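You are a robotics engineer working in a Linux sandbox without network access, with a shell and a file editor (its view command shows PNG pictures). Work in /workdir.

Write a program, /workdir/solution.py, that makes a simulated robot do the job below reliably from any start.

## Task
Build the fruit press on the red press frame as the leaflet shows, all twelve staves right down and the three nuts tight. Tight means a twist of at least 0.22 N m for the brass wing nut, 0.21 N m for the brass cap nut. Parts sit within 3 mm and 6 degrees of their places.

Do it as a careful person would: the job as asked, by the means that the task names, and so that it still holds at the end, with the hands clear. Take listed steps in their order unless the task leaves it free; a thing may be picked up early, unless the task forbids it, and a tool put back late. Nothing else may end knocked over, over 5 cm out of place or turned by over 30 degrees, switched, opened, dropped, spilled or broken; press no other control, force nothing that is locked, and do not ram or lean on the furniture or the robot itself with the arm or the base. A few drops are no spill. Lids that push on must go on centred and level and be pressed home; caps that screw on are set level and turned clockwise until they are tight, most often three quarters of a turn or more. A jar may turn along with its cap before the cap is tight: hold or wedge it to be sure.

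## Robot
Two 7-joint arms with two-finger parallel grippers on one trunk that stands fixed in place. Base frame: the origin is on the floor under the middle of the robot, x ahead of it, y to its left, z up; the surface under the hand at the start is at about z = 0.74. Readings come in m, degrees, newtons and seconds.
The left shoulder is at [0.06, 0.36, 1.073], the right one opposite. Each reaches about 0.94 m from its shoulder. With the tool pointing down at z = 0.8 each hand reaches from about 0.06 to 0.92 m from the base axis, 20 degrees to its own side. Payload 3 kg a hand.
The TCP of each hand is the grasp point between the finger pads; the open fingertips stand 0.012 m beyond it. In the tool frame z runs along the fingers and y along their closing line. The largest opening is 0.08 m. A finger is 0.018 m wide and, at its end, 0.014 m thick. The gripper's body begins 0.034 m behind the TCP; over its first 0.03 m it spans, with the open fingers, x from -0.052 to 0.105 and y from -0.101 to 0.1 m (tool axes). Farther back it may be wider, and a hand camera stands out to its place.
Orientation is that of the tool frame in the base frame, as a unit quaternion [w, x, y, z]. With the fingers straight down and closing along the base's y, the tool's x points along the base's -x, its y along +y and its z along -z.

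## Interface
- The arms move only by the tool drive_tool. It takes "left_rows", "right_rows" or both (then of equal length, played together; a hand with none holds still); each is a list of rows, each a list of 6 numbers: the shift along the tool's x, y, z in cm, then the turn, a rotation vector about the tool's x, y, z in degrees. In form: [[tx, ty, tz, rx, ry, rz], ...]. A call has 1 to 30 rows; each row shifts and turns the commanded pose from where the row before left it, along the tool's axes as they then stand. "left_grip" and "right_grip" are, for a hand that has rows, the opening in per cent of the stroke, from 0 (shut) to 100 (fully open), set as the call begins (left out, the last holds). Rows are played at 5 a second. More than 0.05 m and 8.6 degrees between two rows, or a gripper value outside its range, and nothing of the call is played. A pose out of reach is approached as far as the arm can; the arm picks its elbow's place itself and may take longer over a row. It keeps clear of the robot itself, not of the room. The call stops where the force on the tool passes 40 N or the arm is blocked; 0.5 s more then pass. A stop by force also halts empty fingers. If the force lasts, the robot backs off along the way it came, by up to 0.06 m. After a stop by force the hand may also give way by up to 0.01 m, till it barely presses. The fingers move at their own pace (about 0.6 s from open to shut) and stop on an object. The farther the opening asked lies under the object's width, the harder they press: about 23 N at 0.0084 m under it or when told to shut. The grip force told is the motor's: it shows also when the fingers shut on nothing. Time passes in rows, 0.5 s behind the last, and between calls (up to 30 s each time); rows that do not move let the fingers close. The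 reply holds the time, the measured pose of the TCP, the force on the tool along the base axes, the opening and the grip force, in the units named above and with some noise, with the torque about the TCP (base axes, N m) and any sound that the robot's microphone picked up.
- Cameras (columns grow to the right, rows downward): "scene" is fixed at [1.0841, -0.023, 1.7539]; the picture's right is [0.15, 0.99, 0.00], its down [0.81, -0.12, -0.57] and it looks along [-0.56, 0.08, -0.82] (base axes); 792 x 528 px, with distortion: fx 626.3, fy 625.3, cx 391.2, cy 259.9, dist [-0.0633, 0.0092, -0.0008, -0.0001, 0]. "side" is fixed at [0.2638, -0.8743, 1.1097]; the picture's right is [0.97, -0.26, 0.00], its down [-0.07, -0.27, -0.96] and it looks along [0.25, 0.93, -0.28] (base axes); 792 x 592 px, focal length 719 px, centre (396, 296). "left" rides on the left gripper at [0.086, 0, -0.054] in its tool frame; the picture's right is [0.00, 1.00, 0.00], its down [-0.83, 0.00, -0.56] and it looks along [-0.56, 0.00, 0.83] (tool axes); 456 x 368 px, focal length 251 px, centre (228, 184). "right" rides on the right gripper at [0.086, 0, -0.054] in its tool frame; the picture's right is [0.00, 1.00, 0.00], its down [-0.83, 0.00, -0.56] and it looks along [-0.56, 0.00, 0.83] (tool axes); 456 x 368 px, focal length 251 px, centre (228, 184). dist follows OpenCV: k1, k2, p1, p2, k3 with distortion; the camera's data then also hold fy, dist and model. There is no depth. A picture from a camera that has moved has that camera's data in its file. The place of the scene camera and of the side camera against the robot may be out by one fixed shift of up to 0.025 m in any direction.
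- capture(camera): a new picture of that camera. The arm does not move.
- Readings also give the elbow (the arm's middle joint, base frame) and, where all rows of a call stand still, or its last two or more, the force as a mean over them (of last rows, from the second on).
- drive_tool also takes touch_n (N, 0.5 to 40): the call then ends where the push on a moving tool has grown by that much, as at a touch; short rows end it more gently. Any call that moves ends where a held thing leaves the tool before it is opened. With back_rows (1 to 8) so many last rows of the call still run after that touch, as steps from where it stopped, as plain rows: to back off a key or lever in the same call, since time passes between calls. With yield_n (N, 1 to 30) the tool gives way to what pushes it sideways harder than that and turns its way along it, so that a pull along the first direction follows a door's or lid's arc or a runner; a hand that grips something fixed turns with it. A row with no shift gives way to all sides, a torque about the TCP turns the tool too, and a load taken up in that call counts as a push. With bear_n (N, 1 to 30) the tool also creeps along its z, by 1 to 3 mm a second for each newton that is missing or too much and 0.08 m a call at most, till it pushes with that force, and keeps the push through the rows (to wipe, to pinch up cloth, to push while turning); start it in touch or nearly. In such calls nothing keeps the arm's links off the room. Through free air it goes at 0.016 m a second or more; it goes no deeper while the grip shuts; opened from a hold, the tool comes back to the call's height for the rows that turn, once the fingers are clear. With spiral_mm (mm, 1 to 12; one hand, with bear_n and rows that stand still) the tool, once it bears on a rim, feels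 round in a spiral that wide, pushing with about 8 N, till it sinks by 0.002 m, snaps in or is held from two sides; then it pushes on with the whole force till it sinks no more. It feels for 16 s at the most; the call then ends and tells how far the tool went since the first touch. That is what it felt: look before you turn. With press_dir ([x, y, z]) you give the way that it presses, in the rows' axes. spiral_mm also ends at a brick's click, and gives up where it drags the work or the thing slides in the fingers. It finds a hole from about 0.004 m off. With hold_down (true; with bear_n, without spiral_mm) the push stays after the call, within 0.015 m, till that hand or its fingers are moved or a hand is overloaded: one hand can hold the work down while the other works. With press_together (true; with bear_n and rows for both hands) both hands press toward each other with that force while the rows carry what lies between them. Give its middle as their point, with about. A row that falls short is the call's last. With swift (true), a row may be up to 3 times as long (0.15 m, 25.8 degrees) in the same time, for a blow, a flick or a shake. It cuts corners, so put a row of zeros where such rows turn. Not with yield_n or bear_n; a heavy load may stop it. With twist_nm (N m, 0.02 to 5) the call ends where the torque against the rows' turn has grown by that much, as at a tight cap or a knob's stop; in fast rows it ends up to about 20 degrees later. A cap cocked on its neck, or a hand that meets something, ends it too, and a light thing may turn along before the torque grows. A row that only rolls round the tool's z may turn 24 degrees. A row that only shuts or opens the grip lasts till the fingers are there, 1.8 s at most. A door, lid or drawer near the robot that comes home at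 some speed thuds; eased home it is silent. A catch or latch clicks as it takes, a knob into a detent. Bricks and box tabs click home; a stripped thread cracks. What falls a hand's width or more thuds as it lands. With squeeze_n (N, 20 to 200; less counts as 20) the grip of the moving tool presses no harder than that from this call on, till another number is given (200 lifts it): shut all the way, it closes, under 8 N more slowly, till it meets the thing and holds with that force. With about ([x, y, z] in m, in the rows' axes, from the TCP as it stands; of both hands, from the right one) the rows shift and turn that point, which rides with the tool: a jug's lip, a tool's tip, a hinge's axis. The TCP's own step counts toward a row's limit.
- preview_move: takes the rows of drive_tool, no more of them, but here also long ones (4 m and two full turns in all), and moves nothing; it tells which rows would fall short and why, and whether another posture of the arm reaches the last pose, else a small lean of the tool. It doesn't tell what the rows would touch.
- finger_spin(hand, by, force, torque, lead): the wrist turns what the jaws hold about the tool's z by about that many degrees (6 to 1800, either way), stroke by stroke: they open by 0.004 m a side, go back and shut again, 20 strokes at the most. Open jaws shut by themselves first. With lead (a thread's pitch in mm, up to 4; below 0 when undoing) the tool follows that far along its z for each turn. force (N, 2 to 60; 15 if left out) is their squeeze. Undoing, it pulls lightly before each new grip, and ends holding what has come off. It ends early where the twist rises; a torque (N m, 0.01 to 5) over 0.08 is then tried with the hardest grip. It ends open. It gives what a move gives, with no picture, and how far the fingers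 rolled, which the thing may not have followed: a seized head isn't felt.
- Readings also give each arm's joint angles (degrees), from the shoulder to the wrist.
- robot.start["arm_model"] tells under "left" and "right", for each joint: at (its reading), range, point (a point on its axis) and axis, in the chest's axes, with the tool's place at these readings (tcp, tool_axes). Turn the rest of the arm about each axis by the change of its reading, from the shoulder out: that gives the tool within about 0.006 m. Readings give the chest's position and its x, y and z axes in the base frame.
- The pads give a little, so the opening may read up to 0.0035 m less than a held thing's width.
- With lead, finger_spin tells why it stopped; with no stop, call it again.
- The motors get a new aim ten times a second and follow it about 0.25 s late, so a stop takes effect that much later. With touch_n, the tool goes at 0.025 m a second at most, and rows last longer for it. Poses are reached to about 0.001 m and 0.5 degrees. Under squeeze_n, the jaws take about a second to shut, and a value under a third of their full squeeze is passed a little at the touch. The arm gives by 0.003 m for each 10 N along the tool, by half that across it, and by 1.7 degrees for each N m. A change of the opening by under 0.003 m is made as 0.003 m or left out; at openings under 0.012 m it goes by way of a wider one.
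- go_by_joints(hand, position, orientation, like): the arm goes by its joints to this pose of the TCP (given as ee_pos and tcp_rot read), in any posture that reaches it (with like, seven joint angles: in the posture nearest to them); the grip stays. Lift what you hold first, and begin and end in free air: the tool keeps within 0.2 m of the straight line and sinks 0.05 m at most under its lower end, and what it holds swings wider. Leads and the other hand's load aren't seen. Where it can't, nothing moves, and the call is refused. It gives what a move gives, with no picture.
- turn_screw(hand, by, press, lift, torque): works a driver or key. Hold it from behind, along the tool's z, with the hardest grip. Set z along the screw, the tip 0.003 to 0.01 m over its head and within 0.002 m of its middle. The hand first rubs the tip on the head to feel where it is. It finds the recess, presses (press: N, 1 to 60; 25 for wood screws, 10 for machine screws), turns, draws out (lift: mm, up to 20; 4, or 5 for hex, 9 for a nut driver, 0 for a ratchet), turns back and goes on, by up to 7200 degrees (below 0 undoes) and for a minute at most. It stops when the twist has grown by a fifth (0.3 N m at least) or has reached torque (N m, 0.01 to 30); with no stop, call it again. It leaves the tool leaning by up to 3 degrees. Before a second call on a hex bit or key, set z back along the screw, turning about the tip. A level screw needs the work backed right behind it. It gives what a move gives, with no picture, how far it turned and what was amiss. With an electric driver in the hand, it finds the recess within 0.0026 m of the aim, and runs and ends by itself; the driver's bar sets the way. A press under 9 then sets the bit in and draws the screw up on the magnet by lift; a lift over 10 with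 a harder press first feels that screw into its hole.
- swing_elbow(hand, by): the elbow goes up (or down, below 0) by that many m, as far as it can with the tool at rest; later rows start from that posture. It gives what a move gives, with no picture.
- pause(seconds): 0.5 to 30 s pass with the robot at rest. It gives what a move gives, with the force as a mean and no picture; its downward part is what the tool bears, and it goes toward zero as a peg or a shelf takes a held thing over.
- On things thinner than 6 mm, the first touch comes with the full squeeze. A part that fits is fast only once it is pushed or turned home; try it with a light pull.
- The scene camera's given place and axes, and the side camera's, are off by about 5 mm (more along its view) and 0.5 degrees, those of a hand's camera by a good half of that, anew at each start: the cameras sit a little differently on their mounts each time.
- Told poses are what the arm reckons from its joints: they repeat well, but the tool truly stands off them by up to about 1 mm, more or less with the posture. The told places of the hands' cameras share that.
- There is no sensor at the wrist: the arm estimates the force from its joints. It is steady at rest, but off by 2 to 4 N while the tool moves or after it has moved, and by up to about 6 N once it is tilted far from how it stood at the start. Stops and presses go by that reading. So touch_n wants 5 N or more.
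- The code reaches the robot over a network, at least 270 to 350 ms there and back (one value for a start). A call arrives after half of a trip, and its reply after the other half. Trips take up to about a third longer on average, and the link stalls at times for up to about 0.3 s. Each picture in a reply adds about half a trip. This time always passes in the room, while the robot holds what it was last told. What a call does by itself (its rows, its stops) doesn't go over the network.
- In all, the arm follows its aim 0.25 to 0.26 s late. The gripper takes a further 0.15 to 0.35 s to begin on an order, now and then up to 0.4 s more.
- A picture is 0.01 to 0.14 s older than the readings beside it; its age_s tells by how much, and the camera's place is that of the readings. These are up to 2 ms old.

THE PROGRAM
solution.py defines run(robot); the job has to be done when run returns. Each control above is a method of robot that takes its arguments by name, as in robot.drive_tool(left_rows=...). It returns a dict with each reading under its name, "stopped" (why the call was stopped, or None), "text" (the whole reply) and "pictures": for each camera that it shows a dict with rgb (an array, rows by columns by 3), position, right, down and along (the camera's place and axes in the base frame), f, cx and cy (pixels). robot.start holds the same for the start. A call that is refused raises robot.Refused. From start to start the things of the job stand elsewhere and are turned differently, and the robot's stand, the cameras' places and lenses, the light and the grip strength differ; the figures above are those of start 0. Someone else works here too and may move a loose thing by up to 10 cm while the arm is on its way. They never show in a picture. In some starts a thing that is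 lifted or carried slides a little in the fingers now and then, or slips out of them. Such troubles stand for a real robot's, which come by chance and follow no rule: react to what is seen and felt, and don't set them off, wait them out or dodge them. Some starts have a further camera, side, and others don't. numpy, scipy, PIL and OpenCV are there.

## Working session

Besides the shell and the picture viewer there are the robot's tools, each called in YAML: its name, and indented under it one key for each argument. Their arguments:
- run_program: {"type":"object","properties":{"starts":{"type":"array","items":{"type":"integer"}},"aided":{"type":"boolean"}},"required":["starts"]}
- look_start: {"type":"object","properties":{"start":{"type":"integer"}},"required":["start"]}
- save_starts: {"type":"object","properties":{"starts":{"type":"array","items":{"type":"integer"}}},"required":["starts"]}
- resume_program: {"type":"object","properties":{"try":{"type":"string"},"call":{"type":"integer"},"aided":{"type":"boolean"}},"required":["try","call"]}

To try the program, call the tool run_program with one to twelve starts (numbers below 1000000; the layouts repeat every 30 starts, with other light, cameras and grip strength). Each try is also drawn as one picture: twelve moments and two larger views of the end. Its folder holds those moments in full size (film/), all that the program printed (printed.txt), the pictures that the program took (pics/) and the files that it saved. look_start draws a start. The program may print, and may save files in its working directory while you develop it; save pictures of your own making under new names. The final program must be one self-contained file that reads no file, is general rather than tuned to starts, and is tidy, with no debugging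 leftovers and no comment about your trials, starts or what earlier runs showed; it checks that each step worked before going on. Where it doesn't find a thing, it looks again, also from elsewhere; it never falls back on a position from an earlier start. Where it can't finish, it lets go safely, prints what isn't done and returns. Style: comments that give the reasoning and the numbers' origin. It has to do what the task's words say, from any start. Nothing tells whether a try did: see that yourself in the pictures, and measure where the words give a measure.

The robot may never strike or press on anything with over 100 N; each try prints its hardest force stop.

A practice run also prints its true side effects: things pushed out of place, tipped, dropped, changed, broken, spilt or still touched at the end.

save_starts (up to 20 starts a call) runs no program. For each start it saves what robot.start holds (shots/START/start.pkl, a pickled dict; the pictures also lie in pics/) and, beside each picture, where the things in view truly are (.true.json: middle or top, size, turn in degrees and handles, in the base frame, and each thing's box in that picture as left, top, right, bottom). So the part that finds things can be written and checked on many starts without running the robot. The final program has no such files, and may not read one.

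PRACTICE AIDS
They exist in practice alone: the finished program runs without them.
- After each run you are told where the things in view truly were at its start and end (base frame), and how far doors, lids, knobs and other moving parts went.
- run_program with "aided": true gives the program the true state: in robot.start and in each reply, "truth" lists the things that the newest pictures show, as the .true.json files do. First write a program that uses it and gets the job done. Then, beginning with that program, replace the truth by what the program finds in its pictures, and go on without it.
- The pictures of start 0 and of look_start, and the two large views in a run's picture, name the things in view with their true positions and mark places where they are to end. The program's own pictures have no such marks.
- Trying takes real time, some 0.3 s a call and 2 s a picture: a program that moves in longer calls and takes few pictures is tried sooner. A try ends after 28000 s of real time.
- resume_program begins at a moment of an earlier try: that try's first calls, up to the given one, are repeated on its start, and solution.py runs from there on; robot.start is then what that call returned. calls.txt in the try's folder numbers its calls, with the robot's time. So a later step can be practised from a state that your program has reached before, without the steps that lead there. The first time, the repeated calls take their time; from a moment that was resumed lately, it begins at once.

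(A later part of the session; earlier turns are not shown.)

```bash
cd /workdir; ls; ls src dev; wc -l src/*.py
```

```text
dev
pics
runs
shots
solution.py
src
start0
v
dev:
ba.py
base.py
build.sh
cov.py
crop.py
dry.py
ex1.py
ex2.py
ex3.py
ex4.py
ex5.py
ex6.py
ex7.py
ex8.py
f1.json
f1.py
f2.json
f2.py
f3.json
f3.py
f4.py
f5.py
geo.py
harness.py
last.sh
layouts.pkl
layouts.py
lib.py
m1.py
ortho.py
res.sh
sfit.py
sheet.py
show.py
src_026
src_ctx3
src_ctx4
src_ctx5
t1.py
t10.py
t11.py
t12.py
t13.py
t14.py
t15.py
t16.py
t17.py
t18.py
t19.py
t2.py
t20.py
t21.py
t22.py
t3.py
t4.py
t5.py
t6.py
t7.py
t8.py
t9.py
tr.sh
tw.py
x23.py
x24.py
zo.py
zoom.py

src:
a_geometry.py
b_models.py
c_vision.py
d_arm.py
e_bench.py
f_grips.py
g_hands.py
h_press.py
   231 src/a_geometry.py
   318 src/b_models.py
   510 src/c_vision.py
   226 src/d_arm.py
   302 src/e_bench.py
   204 src/f_grips.py
   404 src/g_hands.py
   211 src/h_press.py
  2406 total
```

```bash
cd /workdir; cat src/a_geometry.py src/b_*.py
```

```text
import contextlib
import dataclasses
import functools
import itertools

import cv2
import numpy as np
from scipy import ndimage, optimize
from scipy.spatial.transform import Rotation

MM = 0.001
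X, Y, Z = np.eye(3)


# --------------------------------------------------------------------------
# Poses are 4 x 4 matrices; lengths are in metres and angles in degrees.
# --------------------------------------------------------------------------

def shift(x=0.0, y=0.0, z=0.0):
    pose = np.eye(4)
    pose[:3, 3] = x, y, z
    return pose


def turn(rotvec):
    pose = np.eye(4)
    pose[:3, :3] = cv2.Rodrigues(np.radians(np.asarray(rotvec, float)))[0]
    return pose


def flat(x, y, z, yaw=0.0):
    """An upright pose."""
    return shift(x, y, z) @ turn(Z * yaw)


def from_axes(x_axis, y_axis, z_axis, origin):
    u, _, v = np.linalg.svd(np.column_stack([x_axis, y_axis, z_axis]))
    pose = shift(*origin)
    pose[:3, :3] = u @ v
    return pose


def nudge(six):
    """A small pose from three shifts in mm and three turns in degrees."""
    return shift(*(np.asarray(six[:3]) * MM)) @ turn(six[3:6])


def inv(pose):
    out = np.eye(4)
    out[:3, :3] = pose[:3, :3].T
    out[:3, 3] = -out[:3, :3] @ pose[:3, 3]
    return out


def apply(pose, points):
    return np.asarray(points, float) @ pose[:3, :3].T + pose[:3, 3]


def place_of(pose):
    return pose[:3, 3].copy()


def rotvec_of(pose):
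    return Rotation.from_matrix(pose[:3, :3]).as_rotvec(degrees=True)


def yaw_of(pose):
    return float(np.degrees(np.arctan2(pose[1, 0], pose[0, 0])))


def tilt_of(pose):
    return float(np.degrees(np.arccos(np.clip(pose[2, 2], -1, 1))))


def wrap(angle, period=360.0):
    return (angle + period / 2) % period - period / 2


def norm(vector):
    return float(np.linalg.norm(vector))


def unit(vector):
    return np.asarray(vector, float) / norm(vector)


def polygon(radius, corners, start=0.0):
    angles = np.radians(start + np.arange(corners) * 360.0 / corners)
    return radius * np.column_stack([np.cos(angles), np.sin(angles)])


def crosses(normals, offsets, starts, points, eye):
    """Whether the line from each point to the eye runs through one of the convex
    solids, whose planes n.p <= d begin in the lists at starts."""
    rate = (normals @ (eye - points).T).astype(np.float32)
    rate[rate == 0] = 1e-12
    share = (offsets[:, None] - normals @ points.T).astype(np.float32) / rate
    enter = np.maximum.reduceat(share * (rate < 0), starts)
    leave = np.minimum.reduceat(np.where(rate > 0, share, np.float32(1)), starts)
    return (np.minimum(leave, 1) > np.maximum(enter, 0)).any(axis=0)


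class Shape:
    """A part's model, built in mm: the edges that a picture shows of it, and the
    convex solids that it is made of. What is added gets its points a step apart
    and has the colour that is set then; of several, the first is its main one."""

    MOTLEY = "white red wood black brass"

    def __init__(self, step, colour=MOTLEY):
        self.step, self.colour = step, colour
        self.points = np.zeros((0, 3))
        self.tangents = np.zeros((0, 3))
        self.rods = []
        self.solids = []
        self.colours = []

    def _add(self, points, tangents, at):
        self.points = np.vstack([self.points, apply(at, points * MM)])
        self.tangents = np.vstack([self.tangents, tangents @ at[:3, :3].T])

    def line(self, a, b, at=np.eye(4)):
        a, b = np.asarray(a, float), np.asarray(b, float)
        count = max(1, int(norm(b - a) / self.step + 0.37))
        share = (np.arange(count)[:, None] + 0.5) / count
        self._add(a + share * (b - a), np.tile(unit(b - a), (count, 1)), at)

    def loop(self, outline, z, at=np.eye(4)):
        for a, b in zip(outline, np.roll(outline, -1, axis=0)):
            self.line([*a, z], [*b, z], at)

    def circle(self, radius, z, at=np.eye(4)):
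        ring = polygon(1.0, max(12, int(6.3 * radius / self.step + 0.37)), 5.0)
        zero = np.zeros((len(ring), 1))
        self._add(np.hstack([ring * radius, zero + z]),
                  np.hstack([-ring[:, 1:], ring[:, :1], zero]), at)

    def solid(self, outline, low, high, at=np.eye(4)):
        """A prism over a convex, anticlockwise outline, as planes n.p <= d."""
        outline = np.asarray(outline, float)
        sides = np.roll(outline, -1, axis=0) - outline
        normals = np.column_stack([sides[:, 1], -sides[:, 0], 0 * sides[:, 0]])
        normals /= np.linalg.norm(normals, axis=1, keepdims=True)
        offsets = np.r_[np.sum(normals[:, :2] * outline, axis=1), high, -low] * MM
        normals = np.vstack([normals, Z, -Z]) @ at[:3, :3].T
        corners = np.vstack([np.column_stack([outline, np.full(len(outline), z)])
                             for z in (low, high)])
        self.solids.append((normals, offsets + normals @ at[:3, 3], apply(at, corners * MM)))
        self.colours.append(self.colour)

    def prism(self, outline, low, high, at=np.eye(4), edges="top side foot"):
        self.solid(outline, low, high, at)
        if "top" in edges:
            self.loop(outline, high, at)
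        if "foot" in edges:
            self.loop(outline, low, at)
        if "side" in edges:
            for corner in outline:
                self.line([*corner, low], [*corner, high], at)

    def box(self, x, y, z, at=np.eye(4), edges="top side foot"):
        self.prism(rectangle(x, y), *z, at, edges)

    def rod(self, radius, low, high, at=np.eye(4), edges="top side foot"):
        """A cylinder; its outline depends on where it is seen from."""
        self.solid(polygon(radius * 0.985, 16), low, high, at)
        if "top" in edges:
            self.circle(radius, high, at)
        if "foot" in edges:
            self.circle(radius, low, at)
        if "side" in edges:
            count = max(2, int((high - low) / self.step + 0.37))
            heights = low + (np.arange(count) + 0.5) / count * (high - low)
            self.rods.append((at, radius * MM, heights * MM))

    def edges_from(self, eye):
        """Points and directions of all edges, seen from eye (in the part's frame)."""
        points, tangents = [self.points], [self.tangents]
        for at, radius, heights in self.rods:
            ex, ey, _ = apply(inv(at), eye)
            spread = np.arccos(min(1.0, radius / max(np.hypot(ex, ey), 1e-9)))
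            for angle in np.arctan2(ey, ex) + np.array([spread, -spread]):
                foot = radius * np.array([np.cos(angle), np.sin(angle), 0.0])
                points.append(apply(at, foot + heights[:, None] * Z))
                tangents.append(np.tile(at[:3, 2], (len(heights), 1)))
        return np.vstack(points), np.vstack(tangents)

    def hides(self, points, eye):
        """Which points have one of the solids between them and the eye. The solids
        count as 0.15 mm smaller, so that none hides its own edges."""
        hidden = np.zeros(len(points), bool)
        if self.solids:
            low, high = self.bounds()
            near = crosses(np.vstack([np.eye(3), -np.eye(3)]), np.r_[high, -low], [0], points, eye)
            normals, offsets, starts = self.planes()
            if near.any():
                hidden[near] = crosses(normals, offsets - 0.15 * MM, starts, points[near], eye)
        return hidden

    @functools.cache
    def corners(self):
        return np.vstack([corners for _, _, corners in self.solids])

    @functools.cache
    def bounds(self):
        return self.corners().min(axis=0), self.corners().max(axis=0)

    @functools.cache
    def planes(self):
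        """All solids' planes in one list, and where each solid's begin in it."""
        normals, offsets, _ = zip(*self.solids)
        return np.vstack(normals), np.concatenate(offsets), np.cumsum([0, *map(len, offsets)])[:-1]

    @functools.cache
    def filling(self):
        """Some 60 points spread through the solids."""
        points = np.random.default_rng(0).uniform(*self.bounds(), (4000, 3))
        normals, offsets, starts = self.planes()
        return points[np.maximum.reduceat(points @ normals.T - offsets, starts, axis=1).min(axis=1) < 0][:60]


def rectangle(x, y):
    return np.array([(x[0], y[0]), (x[1], y[0]), (x[1], y[1]), (x[0], y[1])], float)


def both(half):
    return -half, half


def at_mm(x=0.0, y=0.0, z=0.0):
    return shift(x * MM, y * MM, z * MM)


# --------------------------------------------------------------------------
# The parts. Sizes (mm) are measured on the parts themselves; each part's
# frame has its origin in the middle of its foot and z up, as it is built in.
# --------------------------------------------------------------------------

POST_Y, POST_SHOULDER, POST_TOP = 125.0, 184.0, 217.0
TRAY_FLOOR, PIN_X, PIN_TOP = 45.0, 86.0, 59.0
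RACK_Y, RACK_X, RACK_PITCH, RACK_FLOOR, RACK_TOP = 215.0, -25.0, 46.0, 4.0, 23.7
CAGE_TOP, SLOT_RADIUS = 88.0, 66.0
STAVE_LENGTH = 120.0
BAR_FOOT, BAR_TOP, SQUARE_FOOT, SQUARE_TOP, SPINDLE_TOP = 42.0, 57.5, 122.0, 131.0, 143.5
COLLAR_TOP, HANDLE_TOP, CAP_TOP = 8.0, 12.0, 24.0
HUB_RADIUS, WING_TIP_X, WING_TIP_Z = 8.5, 20.8, 15.1
FINGERTIP = 12.3    # beyond the TCP


def frame_shape():
    shape = Shape(5.0, "red")
    shape.solid(polygon(103.0, 24), 36.0, TRAY_FLOOR)
    shape.circle(104.0, 55.8)
    shape.circle(100.6, 55.8)
    shape.circle(100.6, TRAY_FLOOR)
    for k in range(24):
        shape.box((100.8, 103.0), both(13.4), (36.0, 55.8), turn(Z * 15 * k), "")
    shape.box((-135.5, -100.0), both(18.7), (39.0, 53.5), edges="")     # spout
    shape.box(both(25.0), both(146.5), (0.0, 8.5), edges="top")
    shape.box((-72.0, 112.0), both(20.0), (0.0, 8.5), edges="")
    shape.colour = Shape.MOTLEY     # the polished steel mirrors what is round it
    for side in (-1, 1):
        post, pin = at_mm(y=side * POST_Y), at_mm(x=side * PIN_X)
        shape.rod(7.85, 8.5, POST_SHOULDER - 2, post, "top side")
        shape.rod(3.6, POST_SHOULDER - 2, POST_TOP - 0.5, post, "")
        shape.circle(3.0, POST_TOP, post)
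        shape.rod(4.0, TRAY_FLOOR, PIN_TOP - 2.6, pin, "side")
        shape.circle(2.0, PIN_TOP, pin)
    return shape


def rack_shape():
    shape = Shape(6.0, "wood")
    shape.box(both(132.0), both(25.0), (0.0, RACK_TOP), edges="top side")
    return shape


def stave_shape():
    """x is across its thickness. Both ends are chamfered by 1.8 mm. Only they show
    how it has slid along its length, so their edges get the more points."""
    shape = Shape(6.0, "wood")
    shape.box(both(5.0), both(13.0), (3.0, STAVE_LENGTH - 3.0), edges="side")
    shape.step = 1.2
    for z in (3.0, STAVE_LENGTH - 3.0):
        shape.loop(rectangle(both(5.0), both(13.0)), z)
    shape.box(both(3.2), both(11.2), (0.0, STAVE_LENGTH), edges="top foot")
    return shape


def lugs_shape(step=2.0):
    """The cage's two lugs, along y."""
    shape = Shape(step, "black")
    for angle in (90, -90):
        shape.box((74.0, 96.9), both(10.8), (0.0, 4.0), turn(Z * angle), "top foot")
        for z in (0.0, 4.0):
            shape.circle(4.5, z, turn(Z * angle) @ at_mm(x=PIN_X))
    return shape


def cage_shape():
    """Two twelve-sided double hoops on six straps."""
    shape = lugs_shape(5.0)
    spread = np.tan(np.radians(15))

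    def wall(inner, outer):
        return [(inner, -inner * spread), (outer, -outer * spread),
                (outer, outer * spread), (inner, inner * spread)]

    for k, (low, high) in itertools.product(range(12), ((0.0, 14.2), (70.1, CAGE_TOP))):
        side = turn(Z * (15 + 30 * k))
        shape.solid(wall(72.0, 73.5), low, high, side)
        shape.solid(wall(58.5, 60.0), low, high, side)
        shape.solid([(62.0, -2.4), (74.5, -5.4), (74.5, 5.4), (62.0, 2.4)], low, high - 2,
                    turn(Z * 30 * k))
        for radius, z in itertools.product((58.5, 73.5), (low, high)):
            half = radius * spread - 2.0
            shape.line((radius, -half, z), (radius, half, z), side)
    for k in range(6):
        shape.box((74.7, 77.3), both(3.9), (0.0, 84.0), turn(Z * 60 * k), "side")
    return shape


def head_shape():
    """The bar (along x) with its spindle and pressing plate."""
    shape = Shape(4.0, "red")
    shape.box(both(140.0), both(14.0), (BAR_FOOT, BAR_TOP))
    for side in (-1, 1):
        shape.circle(4.5, BAR_TOP, at_mm(x=side * POST_Y))
    shape.rod(13.0, BAR_TOP, 65.3, edges="top side")
    shape.rod(12.0, 12.6, BAR_FOOT, edges="")
    shape.colour = "wood"
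    shape.rod(55.0, 0.0, 12.6, edges="top foot")
    shape.colour = "white"
    shape.rod(7.0, 65.3, SQUARE_FOOT, edges="side")
    shape.step = 2.0
    shape.box(both(5.0), both(5.0), (SQUARE_FOOT, SQUARE_TOP), edges="top side")
    shape.rod(3.6, SQUARE_TOP, SPINDLE_TOP - 0.5, edges="")
    shape.circle(3.0, SPINDLE_TOP)
    return shape


def collar_shape():
    shape = Shape(1.5, "white")
    shape.rod(12.0, 0.0, COLLAR_TOP)
    shape.circle(4.0, COLLAR_TOP)
    return shape


def wing_nut_shape():
    """The wings stand out along x."""
    shape = Shape(1.5, "brass")
    shape.rod(HUB_RADIUS, 0.0, 13.1)
    shape.circle(4.1, 13.1)
    shape.circle(4.1, 0.0)
    wing = np.array([(8.0, 3.5), (15.2, 6.4), (WING_TIP_X, WING_TIP_Z), (18.8, 23.6),
                     (13.0, 22.7), (8.0, 14.7)])
    for angle in (0, 180):
        shape.prism(wing, -2.0, 2.0, turn(Z * angle) @ turn(X * 90), "top foot")
    return shape


def handle_shape():
    shape = Shape(2.5, "black")
    shape.box(both(14.0), both(14.0), (0.0, HANDLE_TOP), edges="top side")
    shape.loop(rectangle(both(5.5), both(5.5)), HANDLE_TOP)
    for k in range(4):
        arm = turn(Z * 90 * k)
        shape.rod(6.2, 14.0, 56.0, arm @ at_mm(z=6.0) @ turn(Y * 90), "side")
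        shape.box((56.0, 60.0), both(3.0), (3.0, 9.0), arm, "")
    return shape


def cap_nut_shape():
    """A ten-sided knob, with corners on x, over a round foot."""
    shape = Shape(1.5, "brass")
    shape.prism(polygon(13.9, 10), 15.5, CAP_TOP - 0.3, edges="top")
    shape.rod(11.0, 0.0, 11.0, edges="side foot")
    shape.circle(4.1, 0.0)
    shape.rod(12.0, 11.0, 15.5, edges="")
    return shape


def stud_shape():
    """The end of any of the three threaded studs, from its tip."""
    shape = Shape(1.0, "white")
    shape.circle(3.0, 0.0)
    shape.rod(3.6, -16.0, -1.5, edges="side")
    return shape


def leaflet_shape():
    """The board: its foot edge lies along y, and it leans back toward x."""
    shape = Shape(8.0)
    shape.box((0.0, 3.0), both(210.0), (0.0, 305.0), turn(Y * 30), "")
    corners = [(0, -210, 0), (0, 210, 0), (0, 210, 305), (0, -210, 305)]
    for a, b in zip(corners, corners[1:] + corners[:1]):
        shape.line(a, b, turn(Y * 30))
    shape.box((0.0, 160.0), both(210.0), (0.0, 3.0), edges="")
    return shape


def surround_shape():
    """Whatever shows beyond the table's top, from the frame's foot, and 20 mm of that top."""
    shape = Shape(8.0)
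    for x, y in (((-2000, -240), both(2000)), ((430, 2000), both(2000)), (both(500), (700, 2000)), (both(500), (-2000, -700))):
        shape.box(x, y, (-1.0, 0.0), edges="")
    return shape


def pedestal_shape():
    """An arm's foot, from its shoulder."""
    shape = Shape(8.0)
    shape.rod(95.0, -340.0, 70.0, edges="")
    return shape


def pad_shape(gap):
    """The edges of the black pads that a hand's camera sees, in the tool's
    frame. Their places are known, so they tell where that camera sits."""
    shape = Shape(1.0)
    for side in (-1, 1):
        at = at_mm(y=side * gap / MM / 2)
        shape.line((8.7, side * 2, -5.45), (8.7, side * 8, -5.45), at)
        shape.line((-8.7, side * 2, -5.55), (-8.7, side * 7, -5.55), at)
        shape.line((8.7, side * 9.47, -4.5), (8.7, side * 9.47, 7.5), at)
        shape.line((8.8, side * 14.4, -4.5), (8.8, side * 14.3, 7.5), at)
        shape.line((7.5, side * 1.5, 10.55), (7.5, side * 8, 10.55), at)
    return shape


@functools.lru_cache(maxsize=32)
def finger_shape(gap):
    """What both fingers hide, in the tool's frame, with a little to spare."""
    shape = Shape(1.0)
    for angle in (0, 180):
        at = turn(Z * angle) @ at_mm(y=gap / MM / 2)
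        shape.box(both(9.5), (-1.6, 15.2), (-6.2, FINGERTIP), at, "")
        shank = [(8.0, -5.0), (8.0, -45.0), (28.0, -45.0), (28.0, -30.0), (15.5, -5.0)]
        shape.solid(shank, -11.5, 11.5, at @ turn(Z * 90) @ turn(X * 90))
    return shape


def box_skin(x, y, z, step=8.0):
    """Points (m) over the faces of a box (mm)."""
    axes = [np.linspace(low, high, int(np.ceil((high - low) / step)) + 1) for low, high in (x, y, z)]
    grid = np.stack(np.meshgrid(*axes, indexing="ij"), axis=-1)
    outer = np.ones(grid.shape[:3], bool)
    outer[1:-1, 1:-1, 1:-1] = False
    return grid[outer] * MM


@functools.cache
def hand_skin(side):
    """The hand behind the fingers: its slim body, the lump opposite the camera,
    the camera on its stalk, and the round last link, whose button block stands
    out aslant toward the arm's own side (1 left, -1 right)."""
    link = [np.column_stack([polygon(45 * MM, 30), np.full(30, z * MM)]) for z in range(-160, -99, 10)]
    block = apply(turn(Z * (180 - 45 * side)), box_skin((40, 89), both(25), (-152, -106)))
    return np.vstack([
        box_skin(both(20), both(101), (-44, -34)), box_skin(both(24), both(102), (-80, -46)),
        box_skin(both(28), both(102), (-130, -84), 10), box_skin((-52, -24), both(20), (-96, -45)),
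        box_skin((68, 106), both(18), (-74, -35)), box_skin((30, 68), both(8), (-100, -66)), block, *link])


@functools.lru_cache(maxsize=32)
def finger_skin(gap):
    half = gap / MM / 2
    one = np.vstack([box_skin(both(9), (half, half + 14.4), (-6, FINGERTIP), 5),
                     box_skin(both(10.5), (half + 8, half + 20), (-18, -6), 6),
                     box_skin(both(10.5), (half + 8, half + 27), (-34, -18), 8)])
    return np.vstack([one, one * (1, -1, 1)])


@functools.cache
def shape_skin(shape):
    """Points over a part, to keep it clear of the others while it is carried."""
    points = np.vstack([shape.corners(), shape.points])
    _, first = np.unique(np.round(points / (6 * MM)), axis=0, return_index=True)
    return points[first]


SHAPES = {"frame": frame_shape(), "rack": rack_shape(), "leaflet": leaflet_shape(),
          "cage": cage_shape(), "stave": stave_shape(), "head": head_shape(),
          "collar": collar_shape(), "wing nut": wing_nut_shape(), "handle": handle_shape(),
          "cap nut": cap_nut_shape(), "stud": stud_shape(), "surround": surround_shape(),
          "lugs": lugs_shape(), "pedestal": pedestal_shape()}


class Thing:
    """Something on the table. Its state is "fixed", or for a part "loose" (or "lost",
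    while its pose is not known), then "started" (a nut on its thread) and "built in"."""

    def __init__(self, kind, pose, state="loose"):
        self.kind, self.pose, self.state = kind, pose, state
        self.shape = SHAPES[kind]
        self.seat = None                # where a part belongs
        self.home = pose                # where it was last taken from
        self.moves = 0                  # how often it has been set out
        self.edges = self.colour = 0.0  # how well these matched when it was seen
        self.arm = None                 # of a started nut: who turns it,
        self.turned = 0.0               # how far it has been turned,
        self.twists = []                # and the twist read on the way

    @property
    def rating(self):
        return (self.edges + self.colour) / 2

    @property
    def middle(self):
        return apply(self.pose, np.mean(self.shape.bounds(), axis=0))

    @property
    def radius(self):
        return norm(np.ptp(self.shape.bounds(), axis=0)) / 2

    @property
    def skin(self):
        return apply(self.pose, shape_skin(self.shape))

    @property
    def upright(self):
        return tilt_of(self.pose) < 20.0

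    @property
    def on_its_side(self):
        """Whether it is a wing nut that lies on its hub, rolled onto a wing or not."""
        return self.kind == "wing nut" and abs(self.pose[2, 1]) > 0.88 and abs(self.pose[2, 2]) < 0.2

    def upended(self):
        """Its pose upside down in the same place."""
        return self.pose @ shift(z=self.shape.bounds()[1][2]) @ turn(X * 180)


def clearance(points, radii, things, enough=0.03):
    """The least distance from these balls to the things, up to enough. Taken to
    the solids' face planes, it errs on the safe side near corners."""
    least, columns = enough, np.vstack([points.T, np.ones(len(points))]).astype(np.float32)
    radii = np.broadcast_to(radii, len(points))
    for thing in things:
        if least < 0:
            break
        local = inv(thing.pose)[:3].astype(np.float32) @ columns
        low, high = np.float32(thing.shape.bounds())[..., None]
        near = np.maximum(low - local, local - high).max(axis=0) - radii < least
        if near.any():
            normals, offsets, starts = thing.shape.planes()
            gaps = np.maximum.reduceat(local[:, near].T @ np.float32(normals.T) - np.float32(offsets), starts, axis=1)
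            least = min(least, float((gaps.min(axis=1) - radii[near]).min()))
    return least
```

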